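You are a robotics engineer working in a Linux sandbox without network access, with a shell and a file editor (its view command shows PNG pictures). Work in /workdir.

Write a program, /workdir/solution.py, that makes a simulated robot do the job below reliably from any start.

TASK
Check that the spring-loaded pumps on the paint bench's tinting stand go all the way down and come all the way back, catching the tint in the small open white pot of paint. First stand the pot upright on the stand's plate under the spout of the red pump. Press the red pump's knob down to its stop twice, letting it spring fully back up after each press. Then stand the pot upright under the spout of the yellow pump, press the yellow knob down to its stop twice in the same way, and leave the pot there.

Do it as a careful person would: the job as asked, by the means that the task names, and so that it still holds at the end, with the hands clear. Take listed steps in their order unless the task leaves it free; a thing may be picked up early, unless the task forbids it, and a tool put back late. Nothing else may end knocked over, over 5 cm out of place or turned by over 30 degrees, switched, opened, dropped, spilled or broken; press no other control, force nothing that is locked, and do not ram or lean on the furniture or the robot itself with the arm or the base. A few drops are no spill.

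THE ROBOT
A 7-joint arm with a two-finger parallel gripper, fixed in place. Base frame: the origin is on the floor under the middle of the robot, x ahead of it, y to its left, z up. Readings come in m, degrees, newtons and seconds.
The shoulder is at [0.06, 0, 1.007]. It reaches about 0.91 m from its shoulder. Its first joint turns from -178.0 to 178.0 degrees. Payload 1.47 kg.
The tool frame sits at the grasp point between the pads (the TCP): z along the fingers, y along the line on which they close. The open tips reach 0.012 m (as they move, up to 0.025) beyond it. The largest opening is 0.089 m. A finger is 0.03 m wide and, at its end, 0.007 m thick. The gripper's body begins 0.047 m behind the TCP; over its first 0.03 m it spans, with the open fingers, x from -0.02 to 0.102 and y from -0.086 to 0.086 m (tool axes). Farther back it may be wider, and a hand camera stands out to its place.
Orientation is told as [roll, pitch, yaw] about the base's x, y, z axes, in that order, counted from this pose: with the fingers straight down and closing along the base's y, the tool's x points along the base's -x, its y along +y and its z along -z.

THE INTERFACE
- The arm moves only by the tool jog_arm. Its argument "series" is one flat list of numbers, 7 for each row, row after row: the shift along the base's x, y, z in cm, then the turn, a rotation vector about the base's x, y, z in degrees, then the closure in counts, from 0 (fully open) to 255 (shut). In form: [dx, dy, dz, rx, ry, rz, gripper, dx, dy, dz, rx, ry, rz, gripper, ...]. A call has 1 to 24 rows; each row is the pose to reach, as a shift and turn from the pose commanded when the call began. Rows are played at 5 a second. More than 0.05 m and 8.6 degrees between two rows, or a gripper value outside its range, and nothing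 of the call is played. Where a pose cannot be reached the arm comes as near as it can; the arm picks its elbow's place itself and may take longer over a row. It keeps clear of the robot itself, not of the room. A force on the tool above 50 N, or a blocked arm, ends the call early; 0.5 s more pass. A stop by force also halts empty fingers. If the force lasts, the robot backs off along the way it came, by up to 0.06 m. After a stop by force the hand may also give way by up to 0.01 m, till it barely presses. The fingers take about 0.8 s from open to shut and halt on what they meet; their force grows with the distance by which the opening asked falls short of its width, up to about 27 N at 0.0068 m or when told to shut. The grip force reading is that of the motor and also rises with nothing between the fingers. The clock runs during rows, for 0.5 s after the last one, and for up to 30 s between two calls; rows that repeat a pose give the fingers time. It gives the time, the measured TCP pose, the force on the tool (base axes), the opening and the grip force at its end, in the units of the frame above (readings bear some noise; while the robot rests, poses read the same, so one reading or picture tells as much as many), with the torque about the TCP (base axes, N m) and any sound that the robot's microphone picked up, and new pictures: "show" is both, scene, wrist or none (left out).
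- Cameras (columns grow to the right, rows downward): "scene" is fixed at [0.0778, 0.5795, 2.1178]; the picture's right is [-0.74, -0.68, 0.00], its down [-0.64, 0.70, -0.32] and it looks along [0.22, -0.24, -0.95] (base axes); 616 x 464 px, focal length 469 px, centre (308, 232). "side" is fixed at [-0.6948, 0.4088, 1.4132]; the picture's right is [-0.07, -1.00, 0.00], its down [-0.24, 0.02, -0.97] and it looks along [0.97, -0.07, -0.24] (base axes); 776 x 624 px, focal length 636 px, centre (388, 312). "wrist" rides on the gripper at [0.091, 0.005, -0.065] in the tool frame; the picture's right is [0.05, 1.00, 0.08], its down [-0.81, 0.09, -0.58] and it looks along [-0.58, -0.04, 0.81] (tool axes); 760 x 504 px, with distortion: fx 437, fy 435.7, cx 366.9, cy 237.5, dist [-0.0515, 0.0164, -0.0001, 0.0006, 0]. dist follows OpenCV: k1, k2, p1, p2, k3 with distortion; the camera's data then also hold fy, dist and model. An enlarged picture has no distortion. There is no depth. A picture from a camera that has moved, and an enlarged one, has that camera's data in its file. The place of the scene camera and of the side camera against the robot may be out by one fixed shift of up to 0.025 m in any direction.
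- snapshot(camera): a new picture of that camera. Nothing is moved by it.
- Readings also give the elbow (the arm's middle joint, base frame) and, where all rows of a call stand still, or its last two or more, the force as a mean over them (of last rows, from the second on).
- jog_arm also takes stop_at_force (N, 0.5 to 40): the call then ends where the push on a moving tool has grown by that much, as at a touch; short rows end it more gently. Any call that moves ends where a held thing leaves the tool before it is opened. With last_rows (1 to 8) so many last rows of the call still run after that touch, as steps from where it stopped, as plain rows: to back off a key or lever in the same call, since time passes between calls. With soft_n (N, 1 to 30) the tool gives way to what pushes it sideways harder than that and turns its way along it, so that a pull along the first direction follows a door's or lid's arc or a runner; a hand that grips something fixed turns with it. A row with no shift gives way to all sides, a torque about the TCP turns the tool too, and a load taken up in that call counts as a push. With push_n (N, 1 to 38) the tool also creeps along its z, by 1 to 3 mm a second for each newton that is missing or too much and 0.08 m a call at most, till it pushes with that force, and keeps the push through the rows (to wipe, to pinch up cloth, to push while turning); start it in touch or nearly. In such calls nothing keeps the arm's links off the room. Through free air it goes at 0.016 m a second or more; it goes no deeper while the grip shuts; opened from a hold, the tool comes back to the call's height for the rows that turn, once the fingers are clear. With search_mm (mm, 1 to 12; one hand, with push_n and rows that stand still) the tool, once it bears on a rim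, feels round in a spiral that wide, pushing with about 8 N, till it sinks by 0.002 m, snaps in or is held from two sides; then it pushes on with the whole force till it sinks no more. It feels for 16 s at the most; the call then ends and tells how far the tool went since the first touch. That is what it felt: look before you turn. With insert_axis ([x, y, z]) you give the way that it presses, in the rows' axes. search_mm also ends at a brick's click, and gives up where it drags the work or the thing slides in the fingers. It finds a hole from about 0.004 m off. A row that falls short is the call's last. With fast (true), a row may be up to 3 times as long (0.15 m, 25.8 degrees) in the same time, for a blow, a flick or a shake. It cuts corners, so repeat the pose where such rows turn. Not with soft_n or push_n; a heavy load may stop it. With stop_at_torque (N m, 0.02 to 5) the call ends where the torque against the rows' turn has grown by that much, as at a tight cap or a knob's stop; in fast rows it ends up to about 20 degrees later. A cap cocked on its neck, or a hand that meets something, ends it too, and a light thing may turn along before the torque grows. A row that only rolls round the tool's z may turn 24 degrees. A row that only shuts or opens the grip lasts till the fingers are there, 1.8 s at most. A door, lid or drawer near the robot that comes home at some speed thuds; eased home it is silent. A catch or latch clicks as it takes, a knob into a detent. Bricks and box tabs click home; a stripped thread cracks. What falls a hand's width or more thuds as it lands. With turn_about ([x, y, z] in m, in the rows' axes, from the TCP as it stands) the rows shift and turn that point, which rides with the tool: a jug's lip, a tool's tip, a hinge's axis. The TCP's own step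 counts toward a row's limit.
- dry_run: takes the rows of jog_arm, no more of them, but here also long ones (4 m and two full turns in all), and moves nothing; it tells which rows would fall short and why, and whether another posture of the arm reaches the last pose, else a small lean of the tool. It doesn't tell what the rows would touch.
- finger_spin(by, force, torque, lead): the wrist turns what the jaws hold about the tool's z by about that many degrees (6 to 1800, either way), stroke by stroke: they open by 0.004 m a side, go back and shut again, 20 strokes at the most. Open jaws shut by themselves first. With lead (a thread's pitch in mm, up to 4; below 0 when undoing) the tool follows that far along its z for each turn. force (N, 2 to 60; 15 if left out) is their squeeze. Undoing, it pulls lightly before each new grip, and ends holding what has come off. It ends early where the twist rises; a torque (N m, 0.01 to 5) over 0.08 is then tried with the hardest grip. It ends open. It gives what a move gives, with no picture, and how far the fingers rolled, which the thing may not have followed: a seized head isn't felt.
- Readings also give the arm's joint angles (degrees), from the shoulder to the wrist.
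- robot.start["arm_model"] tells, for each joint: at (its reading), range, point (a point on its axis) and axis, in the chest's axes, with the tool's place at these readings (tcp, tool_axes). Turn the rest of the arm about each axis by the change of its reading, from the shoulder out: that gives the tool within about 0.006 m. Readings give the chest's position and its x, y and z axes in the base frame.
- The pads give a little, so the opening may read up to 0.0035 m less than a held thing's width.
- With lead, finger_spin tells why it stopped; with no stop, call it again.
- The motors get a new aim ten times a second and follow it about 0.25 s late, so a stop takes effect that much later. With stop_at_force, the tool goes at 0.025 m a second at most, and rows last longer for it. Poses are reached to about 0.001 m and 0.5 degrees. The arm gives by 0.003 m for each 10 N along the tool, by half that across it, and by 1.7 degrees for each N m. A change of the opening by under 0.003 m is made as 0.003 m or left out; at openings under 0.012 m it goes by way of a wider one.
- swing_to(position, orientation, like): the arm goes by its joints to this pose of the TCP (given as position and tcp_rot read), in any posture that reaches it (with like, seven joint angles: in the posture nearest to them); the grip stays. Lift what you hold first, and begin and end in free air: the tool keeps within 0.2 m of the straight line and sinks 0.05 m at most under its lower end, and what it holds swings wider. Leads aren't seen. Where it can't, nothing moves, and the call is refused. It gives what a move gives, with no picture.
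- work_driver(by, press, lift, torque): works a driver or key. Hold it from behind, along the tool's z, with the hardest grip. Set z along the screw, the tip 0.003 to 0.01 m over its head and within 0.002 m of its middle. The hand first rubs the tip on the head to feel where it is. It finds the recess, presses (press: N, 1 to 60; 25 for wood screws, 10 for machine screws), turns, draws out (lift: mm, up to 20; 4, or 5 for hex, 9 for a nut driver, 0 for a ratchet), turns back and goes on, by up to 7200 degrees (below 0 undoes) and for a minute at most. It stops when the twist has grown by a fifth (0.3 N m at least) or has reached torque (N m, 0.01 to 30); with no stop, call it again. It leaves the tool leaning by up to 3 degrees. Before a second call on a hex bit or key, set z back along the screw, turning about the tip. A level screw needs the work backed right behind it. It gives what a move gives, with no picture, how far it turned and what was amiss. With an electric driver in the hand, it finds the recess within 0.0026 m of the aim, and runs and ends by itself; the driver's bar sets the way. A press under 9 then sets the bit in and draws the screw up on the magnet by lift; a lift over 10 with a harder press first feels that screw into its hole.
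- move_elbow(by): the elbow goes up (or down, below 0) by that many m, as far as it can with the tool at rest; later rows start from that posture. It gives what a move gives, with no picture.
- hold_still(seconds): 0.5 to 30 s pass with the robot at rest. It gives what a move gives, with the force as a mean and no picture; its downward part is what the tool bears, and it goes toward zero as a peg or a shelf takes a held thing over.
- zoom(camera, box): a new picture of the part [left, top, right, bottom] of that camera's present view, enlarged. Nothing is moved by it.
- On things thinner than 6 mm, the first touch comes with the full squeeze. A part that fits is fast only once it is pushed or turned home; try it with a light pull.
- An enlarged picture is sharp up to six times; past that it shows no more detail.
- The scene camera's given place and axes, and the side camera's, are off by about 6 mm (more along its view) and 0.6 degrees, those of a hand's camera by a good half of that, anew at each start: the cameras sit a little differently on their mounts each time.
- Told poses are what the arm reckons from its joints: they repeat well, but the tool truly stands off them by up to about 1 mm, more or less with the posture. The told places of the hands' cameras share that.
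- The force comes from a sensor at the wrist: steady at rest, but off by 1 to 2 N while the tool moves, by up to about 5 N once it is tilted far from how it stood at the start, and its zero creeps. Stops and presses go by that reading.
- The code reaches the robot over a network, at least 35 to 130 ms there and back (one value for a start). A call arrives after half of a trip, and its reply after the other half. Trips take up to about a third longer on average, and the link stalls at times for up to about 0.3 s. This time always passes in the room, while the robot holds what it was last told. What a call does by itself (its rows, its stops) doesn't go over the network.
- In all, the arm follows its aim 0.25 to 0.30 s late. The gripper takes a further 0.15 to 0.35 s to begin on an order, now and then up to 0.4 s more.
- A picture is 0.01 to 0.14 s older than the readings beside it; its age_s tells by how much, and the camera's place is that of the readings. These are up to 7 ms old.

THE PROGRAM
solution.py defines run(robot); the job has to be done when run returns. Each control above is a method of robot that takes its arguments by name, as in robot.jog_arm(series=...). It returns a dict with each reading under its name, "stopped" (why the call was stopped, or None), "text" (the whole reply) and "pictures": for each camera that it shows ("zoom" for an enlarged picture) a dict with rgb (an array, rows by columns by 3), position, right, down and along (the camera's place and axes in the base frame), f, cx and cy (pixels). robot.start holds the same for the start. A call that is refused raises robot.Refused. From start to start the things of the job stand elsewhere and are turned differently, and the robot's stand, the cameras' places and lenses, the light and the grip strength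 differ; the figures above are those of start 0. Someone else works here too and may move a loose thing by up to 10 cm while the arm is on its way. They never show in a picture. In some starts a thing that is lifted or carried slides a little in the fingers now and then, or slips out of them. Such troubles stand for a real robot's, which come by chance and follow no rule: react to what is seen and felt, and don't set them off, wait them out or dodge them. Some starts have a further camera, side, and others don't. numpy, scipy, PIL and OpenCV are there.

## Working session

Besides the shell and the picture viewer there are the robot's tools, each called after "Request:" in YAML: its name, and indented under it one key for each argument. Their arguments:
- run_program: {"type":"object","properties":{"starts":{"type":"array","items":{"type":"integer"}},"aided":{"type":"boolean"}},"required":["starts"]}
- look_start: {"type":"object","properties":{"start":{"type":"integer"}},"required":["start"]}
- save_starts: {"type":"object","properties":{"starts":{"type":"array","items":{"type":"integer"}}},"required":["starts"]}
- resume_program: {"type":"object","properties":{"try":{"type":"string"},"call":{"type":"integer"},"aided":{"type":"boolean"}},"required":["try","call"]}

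Start 0 reads:
t: 0.0
position: [0.3146, 0.0819, 1.2297]
tcp_rot: [0.0, 0.0, 0.0]
contact_force: [0.0, 0.0, 0.0]
wrist_torque: [0.0, 0.0, 0.0]
width: 0.0888
grasp_force: 0.1
joint angles: [53.4, -33.7, -18.7, 100.1, -11.1, 111.8, -146.5]
elbow: [0.0008, -0.1082, 1.278]
chest position: [-0.0001, 0.0001, 1.0069]
chest axes: [[1.0, 0.0, 0.0], [0.0, 1.0, 0.0], [0.0, 0.0, 1.0]]
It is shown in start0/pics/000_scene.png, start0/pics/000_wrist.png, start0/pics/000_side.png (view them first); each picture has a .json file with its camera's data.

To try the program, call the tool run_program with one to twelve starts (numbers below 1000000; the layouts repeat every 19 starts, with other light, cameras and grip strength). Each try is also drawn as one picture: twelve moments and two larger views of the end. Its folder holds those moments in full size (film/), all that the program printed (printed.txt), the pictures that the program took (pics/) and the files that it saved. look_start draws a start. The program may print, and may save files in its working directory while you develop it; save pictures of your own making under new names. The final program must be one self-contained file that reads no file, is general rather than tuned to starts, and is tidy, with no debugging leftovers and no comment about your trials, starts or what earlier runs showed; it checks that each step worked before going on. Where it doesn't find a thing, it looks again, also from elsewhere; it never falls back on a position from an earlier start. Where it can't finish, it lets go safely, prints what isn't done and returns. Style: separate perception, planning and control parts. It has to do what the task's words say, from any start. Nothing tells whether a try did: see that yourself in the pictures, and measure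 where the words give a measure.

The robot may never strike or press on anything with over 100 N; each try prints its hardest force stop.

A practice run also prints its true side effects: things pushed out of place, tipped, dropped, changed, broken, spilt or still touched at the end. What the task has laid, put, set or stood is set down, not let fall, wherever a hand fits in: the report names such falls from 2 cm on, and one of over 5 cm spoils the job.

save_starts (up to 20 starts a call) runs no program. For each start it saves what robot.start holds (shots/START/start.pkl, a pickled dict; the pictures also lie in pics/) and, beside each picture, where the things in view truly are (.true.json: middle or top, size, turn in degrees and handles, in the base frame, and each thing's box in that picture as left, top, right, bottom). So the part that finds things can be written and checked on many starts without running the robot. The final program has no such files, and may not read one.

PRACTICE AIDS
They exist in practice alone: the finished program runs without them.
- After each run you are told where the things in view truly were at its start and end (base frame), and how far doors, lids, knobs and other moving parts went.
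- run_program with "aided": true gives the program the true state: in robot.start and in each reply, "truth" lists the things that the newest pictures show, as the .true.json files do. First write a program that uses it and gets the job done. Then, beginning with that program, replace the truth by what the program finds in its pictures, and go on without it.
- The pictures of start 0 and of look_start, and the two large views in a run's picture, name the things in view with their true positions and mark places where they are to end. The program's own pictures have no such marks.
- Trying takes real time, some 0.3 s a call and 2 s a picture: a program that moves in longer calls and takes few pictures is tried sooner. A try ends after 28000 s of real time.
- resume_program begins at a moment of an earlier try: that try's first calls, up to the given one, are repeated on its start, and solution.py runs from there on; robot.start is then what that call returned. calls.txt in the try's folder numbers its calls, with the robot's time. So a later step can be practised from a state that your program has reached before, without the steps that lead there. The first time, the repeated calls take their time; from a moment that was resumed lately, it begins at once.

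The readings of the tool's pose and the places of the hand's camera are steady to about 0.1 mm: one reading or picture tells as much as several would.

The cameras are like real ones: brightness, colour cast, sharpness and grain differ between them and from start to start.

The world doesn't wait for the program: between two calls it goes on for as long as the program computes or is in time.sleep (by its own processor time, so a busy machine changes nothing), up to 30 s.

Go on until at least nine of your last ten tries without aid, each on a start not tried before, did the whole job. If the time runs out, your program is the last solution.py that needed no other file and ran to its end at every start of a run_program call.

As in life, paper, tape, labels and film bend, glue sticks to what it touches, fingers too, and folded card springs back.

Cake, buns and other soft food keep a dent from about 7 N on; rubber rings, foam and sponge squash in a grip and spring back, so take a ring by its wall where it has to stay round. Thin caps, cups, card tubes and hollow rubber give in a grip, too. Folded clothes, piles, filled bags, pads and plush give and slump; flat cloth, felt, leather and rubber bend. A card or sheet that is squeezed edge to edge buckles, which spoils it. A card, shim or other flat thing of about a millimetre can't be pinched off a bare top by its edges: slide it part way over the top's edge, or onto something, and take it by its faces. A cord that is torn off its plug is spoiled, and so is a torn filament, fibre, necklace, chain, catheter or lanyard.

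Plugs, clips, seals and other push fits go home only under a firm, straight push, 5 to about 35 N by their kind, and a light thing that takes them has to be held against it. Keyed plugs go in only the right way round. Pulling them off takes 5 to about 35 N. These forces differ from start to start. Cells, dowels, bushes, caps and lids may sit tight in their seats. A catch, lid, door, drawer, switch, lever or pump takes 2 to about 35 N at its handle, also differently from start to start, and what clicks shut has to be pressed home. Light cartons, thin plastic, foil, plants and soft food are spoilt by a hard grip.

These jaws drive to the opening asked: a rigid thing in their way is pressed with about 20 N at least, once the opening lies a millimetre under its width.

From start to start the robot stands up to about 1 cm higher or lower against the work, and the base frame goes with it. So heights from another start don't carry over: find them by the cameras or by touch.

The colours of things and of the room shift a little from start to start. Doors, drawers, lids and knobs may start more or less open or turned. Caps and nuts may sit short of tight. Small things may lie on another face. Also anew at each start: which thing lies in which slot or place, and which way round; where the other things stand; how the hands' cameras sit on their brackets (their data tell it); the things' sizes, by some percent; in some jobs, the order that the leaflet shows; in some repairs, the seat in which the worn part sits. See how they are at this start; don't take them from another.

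```bash
cd /workdir; ls -laR . | head -50; cat start0/pics/*.json; nproc; python3 -c "import cv2, scipy, numpy; print(cv2.__version__, scipy.__version__, numpy.__version__)"
```

```text
.:
total 16
drwxr-xr-x  4 agent agent 4096 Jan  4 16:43 .
drwxr-xr-x 22 root  root  4096 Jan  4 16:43 ..
drwxr-xr-x  2 agent agent 4096 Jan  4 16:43 pics
drwxr-xr-x  3 agent agent 4096 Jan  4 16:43 start0

./pics:
total 8
drwxr-xr-x 2 agent agent 4096 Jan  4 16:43 .
drwxr-xr-x 4 agent agent 4096 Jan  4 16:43 ..

./start0:
total 12
drwxr-xr-x 3 agent agent 4096 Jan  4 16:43 .
drwxr-xr-x 4 agent agent 4096 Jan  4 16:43 ..
drwxr-xr-x 2 agent agent 4096 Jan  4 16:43 pics

./start0/pics:
total 1552
drwxr-xr-x 2 agent agent   4096 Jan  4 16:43 .
drwxr-xr-x 3 agent agent   4096 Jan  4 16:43 ..
-rw-r--r-- 1 agent agent    199 Jan  1  1970 000_scene.json
-rw-r--r-- 1 agent agent 366555 Jan  1  1970 000_scene.png
-rw-r--r-- 1 agent agent    199 Jan  1  1970 000_side.json
-rw-r--r-- 1 agent agent 737192 Jan  1  1970 000_side.png
-rw-r--r-- 1 agent agent    278 Jan  1  1970 000_wrist.json
-rw-r--r-- 1 agent agent 460744 Jan  1  1970 000_wrist.png
{"position": [0.0778, 0.5795, 2.1178], "right": [-0.7377, -0.6752, 0.0], "down": [-0.6395, 0.6987, -0.3207], "along": [0.2165, -0.2365, -0.9472], "f": 468.7, "cx": 308.0, "cy": 232.0, "age_s": 0.049}{"position": [-0.6948, 0.4088, 1.4132], "right": [-0.0711, -0.9975, 0.0], "down": [-0.2359, 0.0168, -0.9716], "along": [0.9692, -0.0691, -0.2365], "f": 636.1, "cx": 388.0, "cy": 312.0, "age_s": 0.03}{"position": [0.2242, 0.0871, 1.2947], "right": [-0.0536, 0.995, -0.0842], "down": [0.8127, 0.0924, 0.5754], "along": [0.5803, -0.0375, -0.8136], "f": 437.0, "cx": 366.9, "cy": 237.5, "fy": 435.7, "dist": [-0.0515, 0.0164, -0.0001, 0.0006, 0], "model": "radial", "age_s":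 0.045}2
4.12.0 1.16.1 2.3.5
```

View /workdir/start0/pics/000_scene.png

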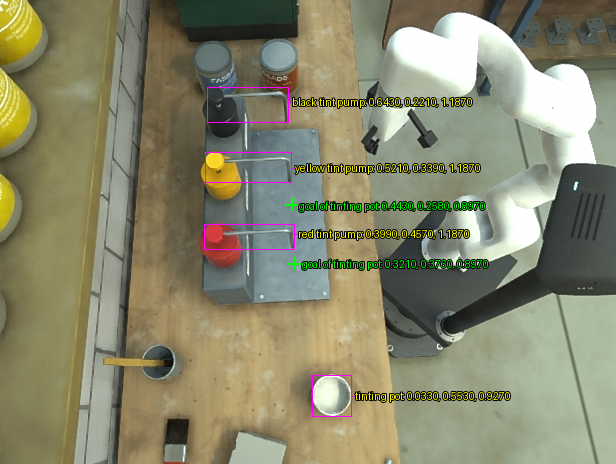

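View /workdir/start0/pics/000_wrist.png

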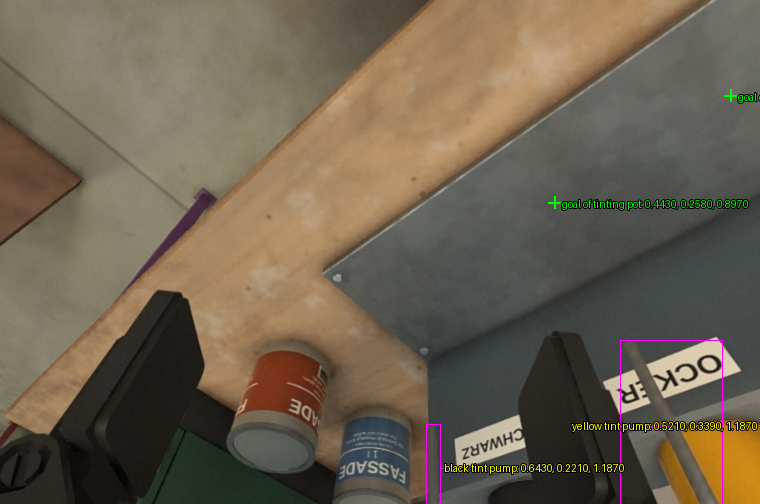

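View /workdir/start0/pics/000_side.png

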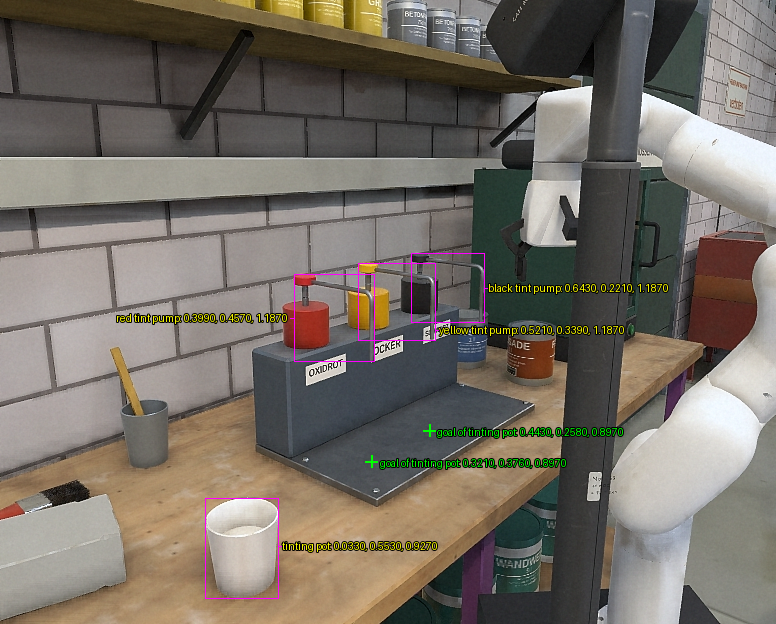

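Request:
save_starts:
  starts: [0,1,2,3,4,5,6,7,8,9,10,11,12,13,14,15,16,17,18,19]

```text
shots/0: start.pkl, pics/000_scene.true.json, pics/000_wrist.true.json, pics/000_side.true.json
shots/1: start.pkl, pics/000_scene.true.json, pics/000_wrist.true.json, pics/000_side.true.json
shots/2: start.pkl, pics/000_scene.true.json, pics/000_wrist.true.json, pics/000_side.true.json
shots/3: start.pkl, pics/000_scene.true.json, pics/000_wrist.true.json, pics/000_side.true.json
shots/4: start.pkl, pics/000_scene.true.json, pics/000_wrist.true.json, pics/000_side.true.json
shots/5: start.pkl, pics/000_scene.true.json, pics/000_wrist.true.json, pics/000_side.true.json
shots/6: start.pkl, pics/000_scene.true.json, pics/000_wrist.true.json, pics/000_side.true.json
shots/7: start.pkl, pics/000_scene.true.json, pics/000_wrist.true.json, pics/000_side.true.json
shots/8: start.pkl, pics/000_scene.true.json, pics/000_wrist.true.json, pics/000_side.true.json
shots/9: start.pkl, pics/000_scene.true.json, pics/000_wrist.true.json, pics/000_side.true.json
shots/10: start.pkl, pics/000_scene.true.json, pics/000_wrist.true.json, pics/000_side.true.json
shots/11: start.pkl, pics/000_scene.true.json, pics/000_wrist.true.json, pics/000_side.true.json
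shots/12: start.pkl, pics/000_scene.true.json, pics/000_wrist.true.json, pics/000_side.true.json
shots/13: start.pkl, pics/000_scene.true.json, pics/000_wrist.true.json, pics/000_side.true.json
shots/14: start.pkl, pics/000_scene.true.json, pics/000_wrist.true.json, pics/000_side.true.json
shots/15: start.pkl, pics/000_scene.true.json, pics/000_wrist.true.json, pics/000_side.true.json
shots/16: start.pkl, pics/000_scene.true.json, pics/000_wrist.true.json, pics/000_side.true.json
shots/17: start.pkl, pics/000_scene.true.json, pics/000_wrist.true.json, pics/000_side.true.json
shots/18: start.pkl, pics/000_scene.true.json, pics/000_wrist.true.json, pics/000_side.true.json
shots/19: start.pkl, pics/000_scene.true.json, pics/000_wrist.true.json, pics/000_side.true.json
```

```bash
cd /workdir; ls shots/0/pics shots/1/pics; cat shots/0/pics/000_scene.true.json; echo; cat shots/0/pics/000_side.true.json; echo; python3 -c "
import pickle
s=pickle.load(open('shots/0/start.pkl','rb'))
for k,v in s.items():
    if k!='pictures': print(k,':',v)
for k,v in s['pictures'].items(): print(k,{a:(b if a!='rgb' else b.shape) for a,b in v.items()})
"
```

```text
shots/0/pics:
000_scene.json
000_scene.png
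000_scene.true.json
000_side.json
000_side.png
000_side.true.json
000_wrist.json
000_wrist.png
000_wrist.true.json

shots/1/pics:
000_scene.json
000_scene.png
000_scene.true.json
000_side.json
000_side.png
000_side.true.json
000_wrist.json
000_wrist.png
000_wrist.true.json
{"time_s": 0.0, "things": [{"name": "tinting pot", "centre": [0.033, 0.553, 0.927], "size": [0.09, 0.088, 0.09], "yaw": -90.0, "tilt": 0, "foot_top_z": [0.882, 0.972], "box": [312, 375, 351, 416]}, {"name": "red tint stand", "top": [0.321, 0.376, 0.897], "size": [0.08, 0.08], "yaw": -44.0}, {"name": "red tint pump", "centre": [0.399, 0.457, 1.187], "handles": [[0.432, 0.491, 1.207]], "moves": "slides", "axis": [0.0, 0.0, -1.0], "now": -0.0, "shut_open": [0.0, 0.013], "box": [204, 224, 294, 249]}, {"name": "yellow tint stand", "top": [0.443, 0.258, 0.897], "size": [0.08, 0.08], "yaw": -44.0}, {"name": "yellow tint pump", "centre": [0.521, 0.339, 1.187], "handles": [[0.554, 0.373, 1.207]], "moves": "slides", "axis": [0.0, 0.0, -1.0], "now": -0.0, "shut_open": [0.0, 0.013], "box": [205, 152, 291, 182]}, {"name": "black tint pump", "centre": [0.643, 0.221, 1.187], "handles": [[0.676, 0.255, 1.207]], "moves": "slides", "axis": [0.0, 0.0, -1.0], "now": -0.0, "shut_open": [0.0, 0.013], "box": [207, 87, 288, 122]}]}
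{"time_s": 0.0, "things": [{"name": "tinting pot", "centre": [0.033, 0.553, 0.927], "size": [0.09, 0.088, 0.09], "yaw": -90.0, "tilt": 0, "foot_top_z": [0.882, 0.972], "box": [205, 498, 278, 598]}, {"name": "red tint stand", "top": [0.321, 0.376, 0.897], "size": [0.08, 0.08], "yaw": -44.0}, {"name": "red tint pump", "centre": [0.399, 0.457, 1.187], "handles": [[0.432, 0.491, 1.207]], "moves": "slides", "axis": [0.0, 0.0, -1.0], "now": -0.0, "shut_open": [0.0, 0.013], "box": [294, 274, 374, 361]}, {"name": "yellow tint stand", "top": [0.443, 0.258, 0.897], "size": [0.08, 0.08], "yaw": -44.0}, {"name": "yellow tint pump", "centre": [0.521, 0.339, 1.187], "handles": [[0.554, 0.373, 1.207]], "moves": "slides", "axis": [0.0, 0.0, -1.0], "now": -0.0, "shut_open": [0.0, 0.013], "box": [358, 263, 435, 340]}, {"name": "black tint pump", "centre": [0.643, 0.221, 1.187], "handles": [[0.676, 0.255, 1.207]], "moves": "slides", "axis": [0.0, 0.0, -1.0], "now": -0.0, "shut_open": [0.0, 0.013], "box": [411, 253, 484, 322]}]}
stopped : None
text : t: 0.0
position: [0.3146, 0.0819, 1.2297]
tcp_rot: [0.0, 0.0, 0.0]
contact_force: [0.0, 0.0, 0.0]
wrist_torque: [0.0, 0.0, 0.0]
width: 0.0888
grasp_force: 0.1
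joint angles: [53.4, -33.7, -18.7, 100.1, -11.1, 111.8, -146.5]
elbow: [0.0008, -0.1082, 1.278]
chest position: [-0.0001, 0.0001, 1.0069]
chest axes: [[1.0, 0.0, 0.0], [0.0, 1.0, 0.0], [0.0, 0.0, 1.0]]
t : 0.0
position : [0.3146, 0.0819, 1.2297]
tcp_rot : [0.0, 0.0, 0.0]
contact_force : [0.0, 0.0, 0.0]
wrist_torque : [0.0, 0.0, 0.0]
width : 0.0888
grasp_force : 0.1
joint angles : [53.4, -33.7, -18.7, 100.1, -11.1, 111.8, -146.5]
elbow : [0.0008, -0.1082, 1.278]
chest position : [-0.0001, 0.0001, 1.0069]
chest axes : [[1.0, 0.0, 0.0], [0.0, 1.0, 0.0], [0.0, 0.0, 1.0]]
arm_model : {'at': [53.42, -33.73, -18.74, 100.09, -11.06, 111.8, -146.45], 'range': [[-175.0, 175.0], [-116.0, 118.0], [-175.0, 175.0], [-3.0, 181.0], [-175.0, 175.0], [-95.0, 178.0], [-175.0, 175.0]], 'point': [[0.06, 0.0, 0.0], [0.06, 0.0, 0.0], [-0.037, -0.1307, 0.2437], [0.0012, -0.1075, 0.2713], [0.2509, 0.0399, 0.4693], [0.2509, 0.0399, 0.4693], [0.3144, 0.0819, 0.3724]], 'axis': [[0.0, 0.0, 1.0], [-0.803, 0.5959, 0.0], [-0.3309, -0.4459, 0.8316], [-0.6013, 0.7789, 0.1784], [0.774, 0.5123, 0.3721], [-0.552, 0.8338, 0.0003], [0.0006, 0.0007, -1.0]], 'slides': [False, False, False, False, False, False, False], 'tcp': [0.3144, 0.082, 0.2226], 'tool_axes': [[-1.0, 0.0007, -0.0006], [0.0007, 1.0, 0.0007], [0.0006, 0.0007, -1.0]]}
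scene {'position': array([0.0778, 0.5795, 2.1178]), 'right': array([-0.7377, -0.6752,  0.    ]), 'down': array([-0.6395,  0.6987, -0.3207]), 'along': array([ 0.2165, -0.2365, -0.9472]), 'f': 468.7, 'cx': 308.0, 'cy': 232.0, 'age_s': 0.049, 'rgb': (464, 616, 3)}
wrist {'position': array([0.2242, 0.0871, 1.2947]), 'right': array([-0.0536,  0.995 , -0.0842]), 'down': array([0.8127, 0.0924, 0.5754]), 'along': array([ 0.5803, -0.0375, -0.8136]), 'f': 437.0, 'cx': 366.9, 'cy': 237.5, 'fy': 435.7, 'dist': array([-0.0515,  0.0164, -0.0001,  0.0006,  0.    ]), 'model': 'radial', 'age_s': 0.045, 'rgb': (504, 760, 3)}
side {'position': array([-0.6948,  0.4088,  1.4132]), 'right': array([-0.0711, -0.9975,  0.    ]), 'down': array([-0.2359,  0.0168, -0.9716]), 'along': array([ 0.9692, -0.0691, -0.2365]), 'f': 636.1, 'cx': 388.0, 'cy': 312.0, 'age_s': 0.03, 'rgb': (624, 776, 3)}
```

```bash
cd /workdir; mkdir -p dev; cat > dev/mont.py <<'E'
import pickle,sys,cv2,numpy as np
def mont(ims,cols,path):
    h=max(i.shape[0] for i in ims); w=max(i.shape[1] for i in ims)
    rows=(len(ims)+cols-1)//cols
    M=np.zeros((rows*h,cols*w,3),np.uint8)
    for k,i in enumerate(ims):
        M[(k//cols)*h:(k//cols)*h+i.shape[0],(k%cols)*w:(k%cols)*w+i.shape[1]]=i
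    cv2.imwrite(path,M[:,:,::-1])
if __name__=='__main__':
    cam=sys.argv[1]; a=[int(x) for x in sys.argv[3:]]
    ims=[]
    for n in a:
        s=pickle.load(open(f'shots/{n}/start.pkl','rb'))
        if cam not in s['pictures']: continue
        im=s['pictures'][cam]['rgb'].copy()
        cv2.putText(im,str(n),(5,25),0,0.9,(0,255,0),2)
        ims.append(im)
    mont(ims,3,sys.argv[2])
E
python3 dev/mont.py scene dev/a.png 0 1 2 3 4 5 6 7 8; python3 dev/mont.py scene dev/b.png 9 10 11 12 13 14 15 16 17 18 19
python3 - <<'E'
import pickle,json
for n in range(20):
    s=pickle.load(open(f'shots/{n}/start.pkl','rb'))
    print(n,list(s['pictures']),s['position'],s['tcp_rot'],s['pictures']['scene']['position'],s['pictures']['scene']['f'],s['pictures']['scene']['rgb'].shape)
E
```

```text
0 ['scene', 'wrist', 'side'] [0.3146, 0.0819, 1.2297] [0.0, 0.0, 0.0] [0.0778 0.5795 2.1178] 468.7 (464, 616, 3)
1 ['scene', 'wrist', 'side'] [0.3268, -0.0149, 1.2291] [0.1, 0.1, 0.0] [ 0.6153 -0.2867  2.1131] 637.4 (464, 616, 3)
2 ['scene', 'wrist', 'side'] [0.3243, -0.0386, 1.2297] [0.0, -0.1, 0.0] [0.4426 0.4064 2.0664] 556.4 (464, 616, 3)
3 ['scene', 'wrist', 'side'] [0.3253, 0.0309, 1.2292] [0.0, 0.0, 0.0] [ 0.361  -0.1916  2.1184] 498.4 (464, 616, 3)
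4 ['scene', 'wrist', 'side'] [0.3252, -0.0269, 1.2302] [0.0, -0.3, 0.2] [0.3913 0.0391 2.0726] 429.5 (464, 616, 3)
5 ['scene', 'wrist', 'side'] [0.3232, 0.0436, 1.2302] [-0.1, -0.1, -0.2] [ 0.6702 -0.1473  2.1102] 461.2 (464, 616, 3)
6 ['scene', 'wrist', 'side'] [0.3275, -0.0004, 1.2296] [0.1, -0.1, 0.0] [0.7559 0.2183 2.0927] 577.8 (464, 616, 3)
7 ['scene', 'wrist', 'side'] [0.3268, 0.0168, 1.2294] [0.4, 0.1, 0.0] [0.2801 0.5188 2.1328] 377.7 (464, 616, 3)
8 ['scene', 'wrist', 'side'] [0.319, 0.0633, 1.2292] [0.0, 0.1, 0.0] [ 0.7159 -0.1715  2.0558] 520.1 (464, 616, 3)
9 ['scene', 'wrist', 'side'] [0.3202, -0.0582, 1.2298] [0.1, 0.0, 0.0] [ 0.346  -0.505   2.0956] 637.4 (464, 616, 3)
10 ['scene', 'wrist', 'side'] [0.3256, 0.0327, 1.2295] [0.1, 0.0, 0.0] [ 0.1438 -0.3387  2.0979] 521.5 (464, 616, 3)
11 ['scene', 'wrist', 'side'] [0.3245, 0.0372, 1.2294] [0.0, 0.0, 0.0] [ 0.6061 -0.3364  2.0569] 602.2 (464, 616, 3)
12 ['scene', 'wrist', 'side'] [0.3203, 0.0595, 1.2297] [0.0, 0.0, 0.0] [0.5285 0.1342 2.0566] 637.4 (464, 616, 3)
13 ['scene', 'wrist', 'side'] [0.3202, -0.0588, 1.2295] [0.0, 0.0, -0.1] [ 0.7249 -0.4044  2.0814] 623.1 (464, 616, 3)
14 ['scene', 'wrist', 'side'] [0.319, -0.0649, 1.2301] [0.0, -0.1, 0.0] [ 0.0521 -0.3302  2.0656] 520.3 (464, 616, 3)
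15 ['scene', 'wrist', 'side'] [0.3255, -0.0295, 1.2297] [0.0, -0.1, 0.0] [ 0.4848 -0.0914  2.146 ] 637.4 (464, 616, 3)
16 ['scene', 'wrist', 'side'] [0.3256, -0.0272, 1.2294] [0.0, 0.0, 0.0] [ 0.4091 -0.1945  2.1286] 436.6 (464, 616, 3)
17 ['scene', 'wrist', 'side'] [0.3096, 0.0936, 1.2296] [0.0, 0.0, 0.0] [ 0.5954 -0.2805  2.1098] 611.0 (464, 616, 3)
18 ['scene', 'wrist', 'side'] [0.3236, -0.041, 1.2294] [0.0, 0.0, 0.0] [ 0.4795 -0.1407  2.1145] 440.8 (464, 616, 3)
19 ['scene', 'wrist', 'side'] [0.3144, 0.0816, 1.2296] [0.0, 0.0, 0.0] [0.0888 0.6547 2.0989] 477.4 (464, 616, 3)
```

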